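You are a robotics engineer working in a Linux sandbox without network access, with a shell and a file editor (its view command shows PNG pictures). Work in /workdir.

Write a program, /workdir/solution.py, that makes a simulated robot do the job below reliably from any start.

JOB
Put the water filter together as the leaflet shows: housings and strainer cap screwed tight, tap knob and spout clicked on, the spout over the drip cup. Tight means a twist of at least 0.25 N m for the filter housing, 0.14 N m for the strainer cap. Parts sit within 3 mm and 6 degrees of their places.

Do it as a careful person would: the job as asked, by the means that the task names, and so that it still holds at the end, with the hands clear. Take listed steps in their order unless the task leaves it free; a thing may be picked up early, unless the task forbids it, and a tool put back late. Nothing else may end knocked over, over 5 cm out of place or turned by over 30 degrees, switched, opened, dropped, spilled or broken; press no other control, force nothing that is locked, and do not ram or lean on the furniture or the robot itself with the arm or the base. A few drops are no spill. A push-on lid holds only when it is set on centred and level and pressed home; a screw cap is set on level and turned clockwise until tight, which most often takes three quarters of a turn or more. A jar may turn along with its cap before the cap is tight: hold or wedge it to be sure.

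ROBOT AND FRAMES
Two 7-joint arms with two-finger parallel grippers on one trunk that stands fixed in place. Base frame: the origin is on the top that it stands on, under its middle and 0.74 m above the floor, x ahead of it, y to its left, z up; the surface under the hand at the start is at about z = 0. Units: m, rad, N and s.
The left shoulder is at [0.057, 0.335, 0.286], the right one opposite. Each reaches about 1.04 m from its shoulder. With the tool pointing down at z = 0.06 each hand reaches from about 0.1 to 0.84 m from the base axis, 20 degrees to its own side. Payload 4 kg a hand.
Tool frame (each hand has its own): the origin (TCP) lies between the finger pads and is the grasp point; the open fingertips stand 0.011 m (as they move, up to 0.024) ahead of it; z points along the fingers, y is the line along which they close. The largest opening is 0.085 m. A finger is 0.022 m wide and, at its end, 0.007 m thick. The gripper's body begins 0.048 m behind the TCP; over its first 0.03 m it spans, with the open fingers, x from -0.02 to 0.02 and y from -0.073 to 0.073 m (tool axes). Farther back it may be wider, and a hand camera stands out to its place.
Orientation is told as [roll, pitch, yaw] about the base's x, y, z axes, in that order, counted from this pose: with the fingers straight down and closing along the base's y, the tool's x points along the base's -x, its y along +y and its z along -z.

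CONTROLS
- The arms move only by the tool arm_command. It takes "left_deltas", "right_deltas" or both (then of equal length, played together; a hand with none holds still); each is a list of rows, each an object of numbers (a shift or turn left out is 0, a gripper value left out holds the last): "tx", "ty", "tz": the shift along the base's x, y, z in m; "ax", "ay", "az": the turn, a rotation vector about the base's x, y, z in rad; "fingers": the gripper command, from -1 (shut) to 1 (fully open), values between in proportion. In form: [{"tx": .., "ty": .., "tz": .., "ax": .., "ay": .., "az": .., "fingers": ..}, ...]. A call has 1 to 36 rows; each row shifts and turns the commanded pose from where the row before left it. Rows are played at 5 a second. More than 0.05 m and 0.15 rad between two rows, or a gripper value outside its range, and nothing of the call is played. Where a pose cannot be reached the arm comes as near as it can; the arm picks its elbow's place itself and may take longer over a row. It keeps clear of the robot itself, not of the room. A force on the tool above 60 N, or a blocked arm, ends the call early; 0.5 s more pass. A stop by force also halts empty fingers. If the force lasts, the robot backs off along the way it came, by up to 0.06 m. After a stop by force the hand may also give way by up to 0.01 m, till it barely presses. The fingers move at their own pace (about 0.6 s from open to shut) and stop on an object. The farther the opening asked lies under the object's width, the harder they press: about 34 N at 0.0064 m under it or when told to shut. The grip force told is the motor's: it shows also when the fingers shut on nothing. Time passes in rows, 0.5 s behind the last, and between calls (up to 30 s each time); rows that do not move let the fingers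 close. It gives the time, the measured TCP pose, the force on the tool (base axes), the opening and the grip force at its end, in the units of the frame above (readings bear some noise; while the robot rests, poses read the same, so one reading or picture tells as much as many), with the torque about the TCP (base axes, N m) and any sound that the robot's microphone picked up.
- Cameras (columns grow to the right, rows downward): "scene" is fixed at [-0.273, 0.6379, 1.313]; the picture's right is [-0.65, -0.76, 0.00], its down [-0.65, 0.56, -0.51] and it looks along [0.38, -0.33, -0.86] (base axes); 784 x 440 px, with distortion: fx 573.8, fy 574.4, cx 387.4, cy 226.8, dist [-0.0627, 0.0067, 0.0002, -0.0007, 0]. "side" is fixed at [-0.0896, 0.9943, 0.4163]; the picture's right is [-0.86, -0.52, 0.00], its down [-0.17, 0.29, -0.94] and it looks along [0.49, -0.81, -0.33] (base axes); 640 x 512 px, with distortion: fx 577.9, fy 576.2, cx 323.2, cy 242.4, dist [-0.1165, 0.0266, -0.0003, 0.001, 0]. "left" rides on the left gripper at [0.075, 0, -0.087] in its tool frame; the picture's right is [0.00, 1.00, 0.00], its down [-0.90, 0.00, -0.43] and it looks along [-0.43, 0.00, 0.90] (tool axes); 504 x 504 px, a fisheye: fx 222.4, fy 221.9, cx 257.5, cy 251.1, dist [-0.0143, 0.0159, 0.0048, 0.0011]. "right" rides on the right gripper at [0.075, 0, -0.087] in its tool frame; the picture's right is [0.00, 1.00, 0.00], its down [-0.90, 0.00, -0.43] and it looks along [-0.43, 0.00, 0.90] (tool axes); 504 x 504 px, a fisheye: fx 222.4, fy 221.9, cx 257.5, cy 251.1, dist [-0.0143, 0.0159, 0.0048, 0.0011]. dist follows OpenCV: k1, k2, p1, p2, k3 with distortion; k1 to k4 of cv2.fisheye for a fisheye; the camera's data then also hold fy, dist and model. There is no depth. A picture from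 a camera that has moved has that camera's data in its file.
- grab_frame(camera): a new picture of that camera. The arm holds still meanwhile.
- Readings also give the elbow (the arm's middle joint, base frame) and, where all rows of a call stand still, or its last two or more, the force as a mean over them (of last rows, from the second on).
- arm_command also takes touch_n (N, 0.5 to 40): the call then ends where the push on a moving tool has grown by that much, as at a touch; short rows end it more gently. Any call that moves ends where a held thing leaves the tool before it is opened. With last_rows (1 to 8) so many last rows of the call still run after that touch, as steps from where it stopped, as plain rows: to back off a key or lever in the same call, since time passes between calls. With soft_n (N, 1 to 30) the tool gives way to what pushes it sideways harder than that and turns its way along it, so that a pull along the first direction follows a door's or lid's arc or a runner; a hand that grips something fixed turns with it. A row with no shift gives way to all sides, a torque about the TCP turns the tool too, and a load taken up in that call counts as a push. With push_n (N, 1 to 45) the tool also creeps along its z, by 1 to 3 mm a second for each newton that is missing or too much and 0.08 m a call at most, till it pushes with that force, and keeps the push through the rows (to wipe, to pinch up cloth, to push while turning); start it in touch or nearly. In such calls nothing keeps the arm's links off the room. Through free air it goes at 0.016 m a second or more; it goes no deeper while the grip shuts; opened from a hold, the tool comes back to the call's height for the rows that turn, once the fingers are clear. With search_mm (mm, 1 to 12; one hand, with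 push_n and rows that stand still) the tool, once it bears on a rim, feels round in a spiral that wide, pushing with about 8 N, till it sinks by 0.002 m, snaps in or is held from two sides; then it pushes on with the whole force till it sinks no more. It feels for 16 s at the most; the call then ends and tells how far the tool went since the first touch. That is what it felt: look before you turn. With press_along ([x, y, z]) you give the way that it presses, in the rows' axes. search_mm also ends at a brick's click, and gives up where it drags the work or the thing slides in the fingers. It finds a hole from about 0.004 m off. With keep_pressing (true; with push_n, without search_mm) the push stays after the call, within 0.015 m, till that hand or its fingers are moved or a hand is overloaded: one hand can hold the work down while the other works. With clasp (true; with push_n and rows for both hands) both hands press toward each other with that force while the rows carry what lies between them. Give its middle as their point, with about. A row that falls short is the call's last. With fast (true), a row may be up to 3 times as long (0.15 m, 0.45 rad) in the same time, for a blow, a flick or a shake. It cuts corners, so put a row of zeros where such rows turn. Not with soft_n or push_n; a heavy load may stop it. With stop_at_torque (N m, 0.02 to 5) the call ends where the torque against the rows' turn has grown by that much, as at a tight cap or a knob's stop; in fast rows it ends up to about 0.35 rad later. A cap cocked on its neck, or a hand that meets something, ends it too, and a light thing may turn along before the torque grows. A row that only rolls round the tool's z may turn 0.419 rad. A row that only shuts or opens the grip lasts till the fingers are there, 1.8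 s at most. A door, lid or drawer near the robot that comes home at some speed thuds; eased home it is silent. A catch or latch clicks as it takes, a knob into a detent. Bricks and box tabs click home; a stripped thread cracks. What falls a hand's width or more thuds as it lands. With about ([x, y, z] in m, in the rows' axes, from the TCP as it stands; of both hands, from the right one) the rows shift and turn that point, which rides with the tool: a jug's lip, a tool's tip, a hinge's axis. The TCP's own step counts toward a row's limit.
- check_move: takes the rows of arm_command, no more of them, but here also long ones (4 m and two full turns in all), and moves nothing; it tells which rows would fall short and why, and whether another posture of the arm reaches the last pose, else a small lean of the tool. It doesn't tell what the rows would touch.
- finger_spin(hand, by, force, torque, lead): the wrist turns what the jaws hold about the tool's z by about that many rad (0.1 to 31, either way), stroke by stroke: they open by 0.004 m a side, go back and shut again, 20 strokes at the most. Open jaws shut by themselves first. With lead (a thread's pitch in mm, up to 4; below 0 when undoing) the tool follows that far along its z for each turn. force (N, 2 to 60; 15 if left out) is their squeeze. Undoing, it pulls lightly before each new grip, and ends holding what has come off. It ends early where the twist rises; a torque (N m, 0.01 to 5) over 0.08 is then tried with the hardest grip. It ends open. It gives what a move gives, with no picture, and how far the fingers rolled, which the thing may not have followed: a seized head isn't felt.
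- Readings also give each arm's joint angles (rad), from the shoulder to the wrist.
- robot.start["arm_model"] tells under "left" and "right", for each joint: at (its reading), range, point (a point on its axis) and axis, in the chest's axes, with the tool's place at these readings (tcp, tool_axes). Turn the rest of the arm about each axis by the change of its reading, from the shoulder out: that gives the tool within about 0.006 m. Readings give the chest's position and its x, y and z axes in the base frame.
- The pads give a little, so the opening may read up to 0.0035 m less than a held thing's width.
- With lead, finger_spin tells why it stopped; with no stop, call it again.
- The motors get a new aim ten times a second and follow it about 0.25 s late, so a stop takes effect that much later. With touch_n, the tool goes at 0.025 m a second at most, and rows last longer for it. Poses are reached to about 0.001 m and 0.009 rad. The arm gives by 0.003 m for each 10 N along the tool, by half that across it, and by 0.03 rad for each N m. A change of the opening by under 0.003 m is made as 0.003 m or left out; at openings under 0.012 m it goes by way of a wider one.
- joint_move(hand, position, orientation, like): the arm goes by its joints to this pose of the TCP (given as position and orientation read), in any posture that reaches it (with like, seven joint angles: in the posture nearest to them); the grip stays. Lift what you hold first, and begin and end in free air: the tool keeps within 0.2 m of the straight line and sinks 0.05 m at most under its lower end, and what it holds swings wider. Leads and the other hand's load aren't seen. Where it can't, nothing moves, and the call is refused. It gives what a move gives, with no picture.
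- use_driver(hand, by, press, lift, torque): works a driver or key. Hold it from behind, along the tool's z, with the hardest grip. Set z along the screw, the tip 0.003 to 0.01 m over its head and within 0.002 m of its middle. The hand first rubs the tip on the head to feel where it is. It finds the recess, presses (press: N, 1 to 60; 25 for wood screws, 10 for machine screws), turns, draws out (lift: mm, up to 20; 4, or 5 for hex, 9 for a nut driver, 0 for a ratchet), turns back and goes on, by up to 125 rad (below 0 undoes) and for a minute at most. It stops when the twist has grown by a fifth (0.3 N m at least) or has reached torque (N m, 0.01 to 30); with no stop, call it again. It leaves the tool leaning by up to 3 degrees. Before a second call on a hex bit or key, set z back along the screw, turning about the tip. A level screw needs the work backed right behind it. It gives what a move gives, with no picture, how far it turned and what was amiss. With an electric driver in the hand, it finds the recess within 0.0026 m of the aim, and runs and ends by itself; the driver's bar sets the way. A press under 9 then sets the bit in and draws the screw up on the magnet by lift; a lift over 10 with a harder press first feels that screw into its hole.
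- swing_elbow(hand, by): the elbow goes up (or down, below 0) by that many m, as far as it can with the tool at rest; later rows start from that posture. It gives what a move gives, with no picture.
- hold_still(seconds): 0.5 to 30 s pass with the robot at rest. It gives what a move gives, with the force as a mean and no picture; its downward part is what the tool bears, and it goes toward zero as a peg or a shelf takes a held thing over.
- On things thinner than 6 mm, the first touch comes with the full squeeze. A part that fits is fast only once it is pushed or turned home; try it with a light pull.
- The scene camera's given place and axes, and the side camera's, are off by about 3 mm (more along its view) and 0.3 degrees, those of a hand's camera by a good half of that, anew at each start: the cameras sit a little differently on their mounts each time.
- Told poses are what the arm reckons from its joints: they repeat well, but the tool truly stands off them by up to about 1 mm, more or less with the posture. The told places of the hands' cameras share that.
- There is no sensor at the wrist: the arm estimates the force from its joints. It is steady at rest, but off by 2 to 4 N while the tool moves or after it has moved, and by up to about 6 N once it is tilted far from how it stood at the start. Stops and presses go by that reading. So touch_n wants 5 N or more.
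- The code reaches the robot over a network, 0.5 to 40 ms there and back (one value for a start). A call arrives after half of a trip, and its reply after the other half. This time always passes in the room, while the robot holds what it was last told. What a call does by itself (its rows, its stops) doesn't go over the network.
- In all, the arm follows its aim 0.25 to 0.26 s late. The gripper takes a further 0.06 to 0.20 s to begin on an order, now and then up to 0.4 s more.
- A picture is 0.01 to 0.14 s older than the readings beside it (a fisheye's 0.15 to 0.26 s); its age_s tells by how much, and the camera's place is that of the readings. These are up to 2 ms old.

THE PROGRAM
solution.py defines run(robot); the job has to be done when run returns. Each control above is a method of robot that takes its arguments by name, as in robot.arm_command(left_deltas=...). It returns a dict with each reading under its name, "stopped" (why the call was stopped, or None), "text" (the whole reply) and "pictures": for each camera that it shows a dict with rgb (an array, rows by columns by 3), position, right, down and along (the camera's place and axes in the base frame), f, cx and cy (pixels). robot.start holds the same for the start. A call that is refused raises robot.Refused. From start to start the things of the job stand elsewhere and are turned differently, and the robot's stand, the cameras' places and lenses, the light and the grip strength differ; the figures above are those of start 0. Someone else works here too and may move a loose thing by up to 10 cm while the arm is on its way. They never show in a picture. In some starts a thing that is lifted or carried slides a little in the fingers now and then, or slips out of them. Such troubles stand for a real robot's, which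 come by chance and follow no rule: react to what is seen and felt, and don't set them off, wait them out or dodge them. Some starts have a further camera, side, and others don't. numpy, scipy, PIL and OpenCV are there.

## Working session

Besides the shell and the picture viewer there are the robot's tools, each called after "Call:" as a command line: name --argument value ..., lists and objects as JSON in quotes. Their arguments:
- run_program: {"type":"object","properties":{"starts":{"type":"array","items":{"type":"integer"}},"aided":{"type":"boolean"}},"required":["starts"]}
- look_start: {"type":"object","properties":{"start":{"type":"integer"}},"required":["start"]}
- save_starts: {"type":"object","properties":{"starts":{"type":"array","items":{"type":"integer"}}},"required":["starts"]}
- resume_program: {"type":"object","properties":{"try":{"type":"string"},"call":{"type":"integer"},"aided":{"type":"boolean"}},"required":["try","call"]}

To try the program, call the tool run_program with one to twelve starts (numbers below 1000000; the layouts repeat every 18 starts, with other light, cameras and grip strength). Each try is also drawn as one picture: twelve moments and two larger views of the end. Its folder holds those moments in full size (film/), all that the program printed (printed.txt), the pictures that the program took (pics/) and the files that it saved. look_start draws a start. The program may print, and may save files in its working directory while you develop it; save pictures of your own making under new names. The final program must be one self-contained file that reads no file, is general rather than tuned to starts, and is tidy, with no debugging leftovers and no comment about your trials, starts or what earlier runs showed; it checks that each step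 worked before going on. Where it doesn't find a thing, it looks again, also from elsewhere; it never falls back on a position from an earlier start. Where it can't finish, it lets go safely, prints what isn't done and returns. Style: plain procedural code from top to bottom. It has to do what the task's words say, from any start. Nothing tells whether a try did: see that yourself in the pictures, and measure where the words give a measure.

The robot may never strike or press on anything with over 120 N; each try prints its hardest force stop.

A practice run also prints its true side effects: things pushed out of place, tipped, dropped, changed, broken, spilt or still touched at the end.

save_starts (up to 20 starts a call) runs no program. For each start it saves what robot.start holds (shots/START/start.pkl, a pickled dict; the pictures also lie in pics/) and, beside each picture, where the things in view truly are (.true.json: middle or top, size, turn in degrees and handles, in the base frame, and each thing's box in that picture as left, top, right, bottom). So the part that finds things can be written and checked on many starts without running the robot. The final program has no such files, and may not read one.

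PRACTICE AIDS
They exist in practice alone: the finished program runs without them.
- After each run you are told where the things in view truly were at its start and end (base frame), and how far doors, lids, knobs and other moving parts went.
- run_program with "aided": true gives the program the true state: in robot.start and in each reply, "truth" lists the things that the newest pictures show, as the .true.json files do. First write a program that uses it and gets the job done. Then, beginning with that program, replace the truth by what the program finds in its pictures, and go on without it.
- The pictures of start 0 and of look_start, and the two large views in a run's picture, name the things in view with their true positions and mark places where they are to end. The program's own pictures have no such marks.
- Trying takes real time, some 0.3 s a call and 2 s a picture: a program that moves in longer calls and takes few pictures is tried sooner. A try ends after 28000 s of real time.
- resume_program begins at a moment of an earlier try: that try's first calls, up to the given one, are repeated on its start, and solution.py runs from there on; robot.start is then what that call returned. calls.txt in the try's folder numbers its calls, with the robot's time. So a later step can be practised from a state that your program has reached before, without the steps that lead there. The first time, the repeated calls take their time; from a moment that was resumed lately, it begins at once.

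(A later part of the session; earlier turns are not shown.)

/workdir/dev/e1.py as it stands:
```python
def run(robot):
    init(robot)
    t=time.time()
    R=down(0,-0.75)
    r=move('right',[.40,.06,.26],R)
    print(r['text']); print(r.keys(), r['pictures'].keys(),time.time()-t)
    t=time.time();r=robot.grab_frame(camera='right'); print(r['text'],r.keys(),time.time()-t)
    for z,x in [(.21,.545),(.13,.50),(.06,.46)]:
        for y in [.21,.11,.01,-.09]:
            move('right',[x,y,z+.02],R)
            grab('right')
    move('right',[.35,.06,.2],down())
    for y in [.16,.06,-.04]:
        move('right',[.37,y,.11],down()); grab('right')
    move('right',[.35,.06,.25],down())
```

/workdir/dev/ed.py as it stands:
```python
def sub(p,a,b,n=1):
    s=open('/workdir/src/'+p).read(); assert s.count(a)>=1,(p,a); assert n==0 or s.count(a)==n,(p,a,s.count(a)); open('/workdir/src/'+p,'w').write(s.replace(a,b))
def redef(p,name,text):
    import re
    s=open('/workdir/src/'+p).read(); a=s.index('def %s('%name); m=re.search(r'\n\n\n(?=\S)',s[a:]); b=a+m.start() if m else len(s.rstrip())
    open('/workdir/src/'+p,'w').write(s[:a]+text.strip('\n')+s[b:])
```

```bash
cd /workdir; wc -l src/*.py; cat /tmp/e1.py
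```

```text
  200 src/a_core.py
  149 src/b_things.py
  271 src/c_vision.py
  198 src/d_find.py
  179 src/e_move.py
  208 src/g_plan.py
  200 src/h_look.py
  387 src/j_job.py
 1792 total
exec(open('/workdir/dev/ed.py').read())
# flat ring on the deck was masked out
sub('c_vision',"best[gap(places + stances[0][:3, 3], taken, .006) < .005] = -9","best[gap(places + stances[0][:3, 3] + .003 * Z, taken, .006) < .005] = -9")
sub('d_find',"""        if floor == DECK:
            poses +=""","""        poses = [T for T in poses if kind != 'ring' or T[2, 3] < floor + .006 or any(covers(t, T[:3, 3]) for t in things_of('tray'))]
        if floor == DECK:
            poses +=""")
sub('d_find',"""    free = dict(thing, askew=True)
""","""    if thing['kind'] == 'spout' and thing['pose'][2, 2] > .9:
        return
    free = dict(thing, askew=True)
""")
sub('d_find',"middle(free)[2] > middle(thing)[2] + .004","abs(middle(free) - middle(thing))[2] > .004")
# nothing goes under the spout's neck
sub('e_move',"""    return (TRUNK + solids_of([thing for thing in W['things'] if thing is not without]) + walls()
""","""    things = [thing for thing in W['things'] if thing is not without]
    arches = [(thing['pose'] @ ARCH[0], ARCH[1]) for thing in things if thing['kind'] == 'spout' and thing['pose'][2, 2] > .9]
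    return (TRUNK + solids_of(things) + arches + walls()
""")
sub('b_things',"""SPOUT_ON_TRAY =""","""# A finger that went under the spout's neck would hook it on the way up.
ARCH = box((-.04, 0, .068), (.047, .008, .068))
SPOUT_ON_TRAY =""")
sub('j_job',"""    if doubts(thing):
        W['gone'].append(thing)
        find_again(thing)
    return False
""","""    if 'fast' not in thing:
        W['gone'].append(thing)
        find_again(thing)
    return False
""")
redef('j_job','click_home','''def click_home(hand):
    """Presses the held part on, and tells whether it clicked or at least withstands a light pull."""
    if any(press(hand, force) for force in (24, 32)):
        return True
    play(hand, [{}] * 4)
    return feel(hand, raised(tool(hand), .008), .001, 8) > .004
''')
sub('j_job',"not follow_base(view, goal[:3, 3], .25 if attempt else .42)","not follow_base(view, goal[:3, 3], .42 if height == lift and not attempt else .25)")
sub('j_job',"""    if 'fast' not in thing and not sits(thing, [view]):
        find_again(thing)""","""    if (kind == 'ring' and not done) or not sits(thing, [view]):
        find_again(thing)""")
sub('h_look',"""    seen, others, views = dict(thing), screens(thing), views_near(views, middle(thing))
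""","""    if 'fast' in thing and thing['kind'] not in CLICKS:
        return True
    seen, others, views = dict(thing), screens(thing), views_near(views, middle(thing))
""")
sub('h_look',"if 'seat' in thing and 'fast' not in thing and not sits(thing, views)])","if 'seat' in thing and not sits(thing, views)])")
sub('h_look','"""Forgets the parts that only rested on their seats and are no longer there."""','"""Forgets the parts that are no longer on their seats."""')
```

```bash
cd /workdir; cat src/a_core.py src/b_things.py
```

```text
"""Puts the water filter together, step by step as on its leaflet.

Both hand cameras survey the table. Every thing is found by fitting its outline to the pictures,
and is looked at again just before it is gripped, while it is held and after it is let go.
"""
import itertools

import cv2
import numpy as np
from scipy.spatial.transform import Rotation

X, Y, Z = np.eye(3)
HANDS = ('left', 'right')
DOWN = np.diag([-1., 1., -1.])
FLIP = np.diag([1., -1., -1., 1.])
OPEN = .0853

# What is known of the robot and the room; run() fills it.
W = {}


# ---------------------------------------------------------------- geometry

def unit(v):
    return v / (np.linalg.norm(v, axis=-1, keepdims=True) + 1e-12)


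def spin(axis, angle):
    """Rotation matrices about one axis, for any array of angles."""
    cross = np.cross(np.eye(3), axis)
    angle = np.asarray(angle, float)[..., None, None]
    return np.eye(3) + np.sin(angle) * cross + (1 - np.cos(angle)) * (cross @ cross)


def turn(vector):
    return Rotation.from_rotvec(vector).as_matrix()


def turn_between(a, b):
    return Rotation.from_matrix(b @ a.T).as_rotvec()


def circle(n):
    return np.arange(n) * 2 * np.pi / n


def pose(p=(0, 0, 0), R=np.eye(3)):
    """4 x 4 poses from positions and rotations, which may be stacked."""
    p = np.asarray(p, float)
    T = np.zeros(np.broadcast_shapes(p.shape[:-1], R.shape[:-2]) + (4, 4))
    T[..., :3, :3], T[..., :3, 3], T[..., 3, 3] = R, p, 1
    return T


def carry(T, points):
    """Points given in the frame T, in the frame that T is given in."""
    return np.asarray(points, float) @ np.swapaxes(T[..., :3, :3], -1, -2) + T[..., None, :3, 3]


def shifted(T, shift):
    moved = T.copy()
    moved[..., :3, 3] += shift
    return moved


def raised(T, height):
    return shifted(T, np.multiply.outer(height, Z))


def backed(T, distance):
    """Tool poses drawn back along the fingers."""
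    return shifted(T, -T[..., :3, 2] * np.asarray(distance)[..., None])


def apart(a, b):
    return np.linalg.norm(a[..., :3, 3] - b[..., :3, 3], axis=-1)


def box(centre, half, R=np.eye(3)):
    return pose(centre, R), np.array(half, float)


def rod(a, b, radius):
    a, b = np.array(a, float), np.array(b, float)
    axis = unit(b - a)
    side = unit(np.cross(axis, (.3, .5, .7)))
    frame = pose((a + b) / 2, np.c_[side, np.cross(axis, side), axis])
    return frame, np.array([radius, np.linalg.norm(b - a) / 2])


def post(x, y, low, high, radius):
    return rod((x, y, low), (x, y, high), radius)


def gap(points, solids, far=.12):
    """Distance from each point to the nearest box or rod, negative inside; capped at far."""
    flat = points.reshape(-1, 3).astype(np.float32)
    nearest = np.full(len(flat), far, np.float32)
    for T, half in solids:
        extent = np.abs(T[:3, :3]) @ half[[0, -2, -1]] + far
        near = np.flatnonzero(np.abs(flat[:, 1] - T[1, 3]) < extent[1])
        near = near[(np.abs(flat[near, 0] - T[0, 3]) < extent[0]) & (flat[near, 2] - T[2, 3] < extent[2])]
        local = np.abs(T[:3, :3].T @ (flat[near] - T[:3, 3]).T)
        if len(half) == 2:
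            local = np.stack([np.hypot(local[0], local[1]), local[2]])
        out = local - half[:, None]
        distance = np.sqrt((np.maximum(out, 0) ** 2).sum(0)) + np.minimum(out.max(0), 0)
        nearest[near] = np.minimum(nearest[near], distance)
    return nearest.reshape(points.shape[:-1])


# ---------------------------------------------------------------- the robot's build

UPPER_ARM, FOREARM, WRIST, CAMERA = .4208, .3143, .3095, (.075, 0, -.087)
TRUNK = [post(0, 0, 0, .09, .05), box((-.022, 0, .101), (.099, .032, .013)),
         rod((0, 0, .11), (-.19, 0, .84), .019), post(.06, .33, 0, .34, .05), post(.06, -.33, 0, .34, .05)]


def load_arms(start):
    chest = np.array(start['chest position'])
    W['arm'] = {}
    for hand, side in zip(HANDS, (1, -1)):
        model = start['arm_model'][hand]
        axes = Rotation.from_matrix(np.array(model['tool_axes']).T).as_matrix()
        W['arm'][hand] = dict(at=np.array(model['at']), range=np.array(model['range']),
                              point=chest + model['point'], axis=unit(np.array(model['axis'])),
                              tool=pose(chest + model['tcp'], axes), side=side,
                              shoulder=chest + (.06, .33 * side, 0),
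                              sign=np.array([-side, 1, side, 1, side, 1, side]))


def forward(hand, q):
    """The tool's pose and the elbow's place for stacked joint angles."""
    arm = W['arm'][hand]
    T = np.eye(4)
    for i, (point, axis) in enumerate(zip(arm['point'], arm['axis'])):
        R = spin(axis, q[..., i] - arm['at'][i])
        T = T @ pose(point - R @ point, R)
        if i == 3:
            elbow = carry(T, [point])[..., 0, :]
    return T @ arm['tool'], elbow


def inverse(hand, T):
    """Joint angles with the elbow up, and how far they keep from their limits (below 0: out of reach)."""
    arm = W['arm'][hand]
    R, aim = T[..., :3, :3], T[..., :3, 3]
    for _ in range(3):
        d = aim - WRIST * R[..., 2] - arm['shoulder']
        bend = np.arccos(np.clip(((d * d).sum(-1) - UPPER_ARM ** 2 - FOREARM ** 2) / (2 * UPPER_ARM * FOREARM), -1, 1))
        pan = np.arctan2(d[..., 1], d[..., 0])
        lean = (np.arctan2(np.hypot(d[..., 0], d[..., 1]), d[..., 2])
                - np.arctan2(FOREARM * np.sin(bend), UPPER_ARM + FOREARM * np.cos(bend)))
        rest = np.swapaxes(spin(Z, pan) @ spin(Y, lean + bend), -1, -2) @ R @ np.diag([-1., -1., 1.])
        flip = np.where(rest[..., 0, 2] < 0, -1, 1)
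        q = arm['sign'] * np.stack([pan, lean, 0 * pan, bend,
                                    np.arctan2(flip * rest[..., 1, 2], flip * rest[..., 0, 2]),
                                    flip * np.arccos(np.clip(rest[..., 2, 2], -1, 1)),
                                    np.arctan2(flip * rest[..., 2, 1], -flip * rest[..., 2, 0])], -1)
        miss = T[..., :3, 3] - forward(hand, q)[0][..., :3, 3]
        aim = aim + miss
    slack = np.minimum(q - arm['range'][:, 0], arm['range'][:, 1] - q).min(-1)
    return q, np.minimum(slack, bend - .35) - (np.linalg.norm(miss, axis=-1) > .003)


def tip(width):
    """How far the fingertips stand ahead of the TCP at this opening."""
    return .024 - .057 * (.995 - np.sqrt(1 - (width / .114 - .1) ** 2))


def finger_balls(width):
    """Balls (x, y, z, radius in the tool frame) that cover the two finger pads."""
    y, z = width / 2, tip(width)
    balls = [(x, y + out, z, 0) for x in (-.011, .011) for out in (0, .007)]
    balls += [(x, y + .0035, z - .0035, .0035) for x in (-.0075, 0, .0075)]
    balls += [(x, y + r, z - back, r) for x in (-.0065, .0065) for back, r in ((.011, .005), (.02, .0055), (.029, .0065))]
    return np.array(balls + [(a, -b, c, r) for a, b, c, r in balls])


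def hand_balls(width):
    """Balls that cover the finger links, the gripper's body, the camera and the wrist."""
    y, z, wide = width / 2, tip(width), width / OPEN
    knuckle, crank = np.array([y + .017, z - .051]), np.array([.053 + .006 * wide, -.064 - .024 * wide])
    balls = [(x, *place, .0145) for x in (-.004, .004) for place in (knuckle, (knuckle + crank) / 2, crank)]
    balls += [(0, y + .008, z - .041, .011), (0, .022, -.068, .021), (0, .03, -.092, .024),
              (-.05, .009, -.094, .015), (-.05, .009, -.11, .015), (.055, .026, -.152, .022), (.079, .006, -.1, .023)]
    balls += [(a, -b, c, r) for a, b, c, r in balls]
    balls += [(0, 0, -.068, .021), (.05, 0, -.125, .022), (0, 0, -.122, .042)]
    return np.array(balls + [(0, 0, back, .048) for back in (-.16, -.195, -.23, -.27, -.31)])


def robot_balls(hand, q, balls):
    """Centres and radii of the given tool-frame balls and of balls along the arm, for stacked joint angles."""
    T, elbow = forward(hand, q)
    wrist = T[..., :3, 3] - WRIST * T[..., :3, 2]
    links = [end[..., None, :] + np.linspace(first, 1, 6)[:, None] * (elbow - end)[..., None, :]
             for end, first in ((W['arm'][hand]['shoulder'], .36), (wrist, .16))]
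    return np.concatenate([carry(T, balls[:, :3]), *links], -2), np.r_[balls[:, 3], [.058] * 12]


# ---------------------------------------------------------------- the things

# Weights on the logarithms of red, green and blue: the sum drops by about 1 on leaving that colour.
WHITE, PALE, BLACK, GREY = (0, 0, 2.5), (0, 0, 5), (0, -1.4, 0), (0, -2.5, 0)
RED, TEAL, BLUE, BRASS, GREEN = (1.6, -1.6, 0), (-1.3, .6, .7), (-.6, -1.6, 2.2), (5, 1, -6), (-4, 8, -4)
PAPER, CHROME = (4, 0, 0), (4, -8, 4)


def outline(points, tangent, colour, face=(0, 0, 0), wall=(0, 0, 0), radius=0):
    """Rows of point, tangent, face normal, wall normal, colour and radius.

    A row is an edge in a picture if just one of face and wall is turned to the camera;
    a row with a radius is the side of a tube and always is.
    """
    return np.hstack([np.broadcast_to(np.array(a, float), (len(points), 3)) for a in (points, tangent, face, wall, colour)]
                     + [np.full((len(points), 1), radius)])


def rim(x, y, z, radius, colour, up=1, solid=True, n=28):
    """A circle with the colour inside it, or outside it if the radius is negative."""
    out = spin(Z, circle(n)) @ X
    return outline((x, y, z) + abs(radius) * out, np.sign(radius) * up * np.cross(Z, out), colour, up * Z, out * solid)


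def tube(points, radius, colour):
    tangent = unit(np.gradient(points, axis=0))
    return np.vstack([outline(points, way * tangent, colour, radius=radius) for way in (1, -1)])


def drum(low, high, radius, colour):
    axis = np.linspace((0, 0, low + .003), (0, 0, high - .003), max(2, int((high - low) / .006)))
    rounded = radius - .0003
    return np.vstack([rim(0, 0, high, rounded, colour), rim(0, 0, low, rounded, colour, -1), tube(axis, radius, colour)])


def hoop(z, half, radius, colour):
    """A band around a drum, of which only the near half shows."""
    out, sides = spin(Z, circle(16)) @ X, np.outer(z + np.linspace(-.8, .8, 2 + int(half / .003)) * half, Z)
    return np.vstack([tube(sides, radius, colour)]
                     + [outline((z + up * half) * Z + radius * out, up * np.cross(Z, out), colour, wall=out) for up in (1, -1)])


def panel(x, y, z, half_x, half_y, colour, step, solid=False):
    rows = []
    for out, along in ((X, Y), (Y, -X), (-X, -Y), (-Y, X)):
        depth, length = np.abs([out, along]) @ (half_x, half_y, 0)
        offsets = np.linspace(-1, 1, max(2, int(2 * length / step)))[:, None] * (length - min(step, length) / 2)
        rows.append(outline((x, y, z) + out * depth + offsets * along, along, colour, Z, out * solid))
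    return np.vstack(rows)


def reframe(rows, T):
    return np.hstack([carry(T, rows[:, :3]), (rows[:, 3:12].reshape(-1, 3) @ T[:3, :3].T).reshape(-1, 9), rows[:, 12:]])


def round_part(radius, length, rows, sure, **more):
    """sure: from this match on a picture surely shows it. holds: stretches of its axis to grip, with the width there."""
    half = length / 2
    return dict(dict(radius=radius, half=half, outline=np.vstack(rows), sure=sure, solids=[post(0, 0, -half, half, radius)],
                     holds=[(max(-half, half - .023), half, 2 * radius)], opening=2 * radius + .011), **more)


def cartridge(colour, hole, sure):
    holes = [rim(0, 0, end * .047, .007, hole, end, False, 12) for end in (1, -1)]
    return round_part(.017, .095, [drum(-.047, .047, .0167, colour), *holes], sure, either_way=True)


# Places on the base, in its own frame: x runs along it, and z counts from the table.
DECK = .036
SOCKETS = [(x, .034) for x in (-.12, -.04, .04)]
NECK, TAP, CUP_RING, SPOUT_SOCKET = (-.12, -.05), (.04, -.05), (.13, -.038), (.13, .042)

# The spout's own frame stands at the foot of its stem, and its outlet lies toward -x.
GOOSENECK = np.array([(0, 0, z) for z in np.arange(.06, .1, .006)]
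                     + [(-.03 + .03 * np.cos(a), 0, .101 + .03 * np.sin(a)) for a in np.linspace(0, np.pi / 2, 8)]
                     + [(x, 0, .131) for x in np.arange(-.036, -.062, -.006)]
                     + [(-.065 - .015 * np.sin(a), 0, .116 + .015 * np.cos(a)) for a in np.linspace(0, np.pi / 2, 5)]
                     + [(-.08, 0, z) for z in (.11, .104, .098)])
SPOUT_ON_TRAY = pose((.101, -.06, .004), spin(Y, -.035))
BOARD = pose((.0765, 0, .1325), spin(Y, -np.pi / 3))

# A part's own frame stands at its middle, with z up as it is fitted.
KINDS = {
    'ring': round_part(.0275, .005, [tube(spin(Z, circle(32)) @ X * .025, .003, RED)], .5, either_way=True, opening=.015),
    'sediment cartridge': cartridge(WHITE, BLACK, .55),
    'carbon cartridge': cartridge(BLACK, GREY, .6),
    'mineral cartridge': cartridge(TEAL, BLACK, .45),
    'housing': round_part(.027, .106, [drum(.031, .053, .0272, PALE), drum(-.053, -.035, .0272, PALE),
                                       rim(0, 0, -.053, -.0225, PALE, -1, False)], .64,
                          opaque=[post(0, 0, .034, .05, .03)], mouth=(-1, .0225, .15)),
    'strainer': round_part(.0085, .032, [hoop(z, .0015, .0085, BRASS) for z in (-.013, 0, .013)], .35,
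                           either_way=True, holds=[(-.016, .016, .017)], opening=.025,
                           blurred=hoop(0, .0145, .0088, BRASS), mapped=rim(0, 0, -.006, .011, BRASS, solid=False)),
    'cap': round_part(.018, .03, [drum(-.0145, .0147, .0179, BLACK)], .6, mouth=(-1, .0135, .33)),
    'knob': round_part(.016, .022, [drum(-.0105, .011, .0157, BLUE)], .5, mouth=(-1, .0035, .2)),
    'cup': round_part(.024, .024, [rim(0, 0, end * .012, radius, WHITE, end, False) for end, radius in ((1, .024), (1, -.0205), (-1, .024))],
                      .52, mouth=(1, .0205, .13), lying=drum(-.012, .012, .024, WHITE)),
    'spout': dict(outline=np.vstack([tube(GOOSENECK, .0044, CHROME), drum(.02, .054, .0105, CHROME)[28:],
                                     rim(0, 0, .0535, .0108, CHROME, solid=False, n=48)]),
                  lying=np.vstack([tube(GOOSENECK, .0044, CHROME), tube(np.outer(np.linspace(.003, .016, 4), Z), .0055, CHROME),
                                   drum(.019, .054, .0105, CHROME)[::2], tube(np.outer(np.linspace(.022, .05, 5), Z), .0105, CHROME)]),
                  radius=.011, half=.068, sure=.4, holds=[(.08, .107, .01), (.02, .052, .022)], opening=.034,
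                  solids=[post(0, 0, 0, .056, .0115), post(0, 0, .056, .12, .006), post(-.08, 0, .09, .13, .006),
                          rod((0, 0, .11), (-.02, 0, .131), .007), rod((-.015, 0, .131), (-.08, 0, .131), .006)]),
    'base': dict(outline=np.vstack([panel(0, 0, DECK - .0037, .1667, .0771, PALE, .016, True),
                                    panel(-.04, -.0052, DECK, .0257, .0037, BLACK, .005),
                                    panel(.04, -.0052, DECK, .0257, .0037, TEAL, .005),
                                    *[rim(*place, .0536, .0182, GREY, solid=False, n=20) for place in SOCKETS],
                                    *[rim(*place, .0497, .0046, WHITE, n=12) for place in SOCKETS],
                                    rim(*NECK, .0575, .0092, GREY, solid=False, n=16),
                                    rim(*CUP_RING, .0388, .028, GREY),
                                    rim(*SPOUT_SOCKET, .052, .0064, BLACK, solid=False, n=16)]),
                 solids=[box((0, 0, DECK / 2), (.1675, .0775, DECK / 2)), *[post(*s, DECK, .054, .022) for s in SOCKETS],
                         post(*NECK, DECK, .058, .014), post(*TAP, DECK, .048, .004), post(*CUP_RING, DECK, .041, .0285),
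                         post(*SPOUT_SOCKET, DECK, .053, .011)]),
    'tray': dict(outline=panel(0, 0, .012, .14, .11, GREEN, .016),
                 solids=[box((0, 0, .002), (.14, .11, .002))]
                 + [box((s * .138, 0, .006), (.002, .11, .006)) for s in (1, -1)]
                 + [box((0, s * .108, .006), (.14, .002, .006)) for s in (1, -1)]),
    'rails': dict(solids=[box((0, side * .009, .0085), (.031, .002, .0045)) for side in (1, -1)]),
    'leaflet': dict(outline=reframe(np.vstack([panel(0, 0, 0, .153, .21, PAPER, .025),
                                               panel(-.1075, -.1005, 0, .0345, .0755, GREY, .008)]), BOARD),
                    solids=[(BOARD @ pose((0, 0, -.06)), np.array([.155, .212, .062])), box((.12, 0, .02), (.09, .212, .02))]),
}


# The leaflet's steps: the part, what it is called, and its pose on the base when it is set on.
STEPS = ([('ring', f'sealing ring {n}', pose((*place, .0385))) for n, place in enumerate(SOCKETS, 1)]
         + [(f'{name} cartridge', f'{name} cartridge', pose((*place, .0835)))
            for name, place in zip(('sediment', 'carbon', 'mineral'), SOCKETS)]
         + [('housing', f'housing {n}', pose((*place, .103))) for n, place in enumerate(SOCKETS, 1)]
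         + [('strainer', 'mesh strainer', pose((*NECK, .052))), ('cap', 'strainer cap', pose((*NECK, .064))),
            ('knob', 'tap knob', pose((*TAP, .051))), ('cup', 'drip cup', pose((*CUP_RING, .048))),
            ('spout', 'spout', pose((*SPOUT_SOCKET, .0375), spin(Z, np.pi / 2)))])

# Pitch of each thread and the twist that shows that it is tight; both have the same number of turns.
THREADS, TURNS = {'housing': (.003, .45), 'cap': (.002, .33)}, 3
CLICKS = ('knob', 'spout')
# How far above its seat a part is let go, where the fingers cannot follow it down.
LET_GO = {'ring': .024, 'strainer': .004}
# A part with a shallow seat that stays higher than this has landed on the seat's rim.
SHORT = {'ring': .003, 'housing': .003, 'cup': .003, 'knob': .004, 'cap': .005}


def solids_of(things, kinds=KINDS):
    return [(thing['pose'] @ T, half) for thing in things if thing['kind'] in kinds
            for T, half in KINDS[thing['kind']]['solids']]
```

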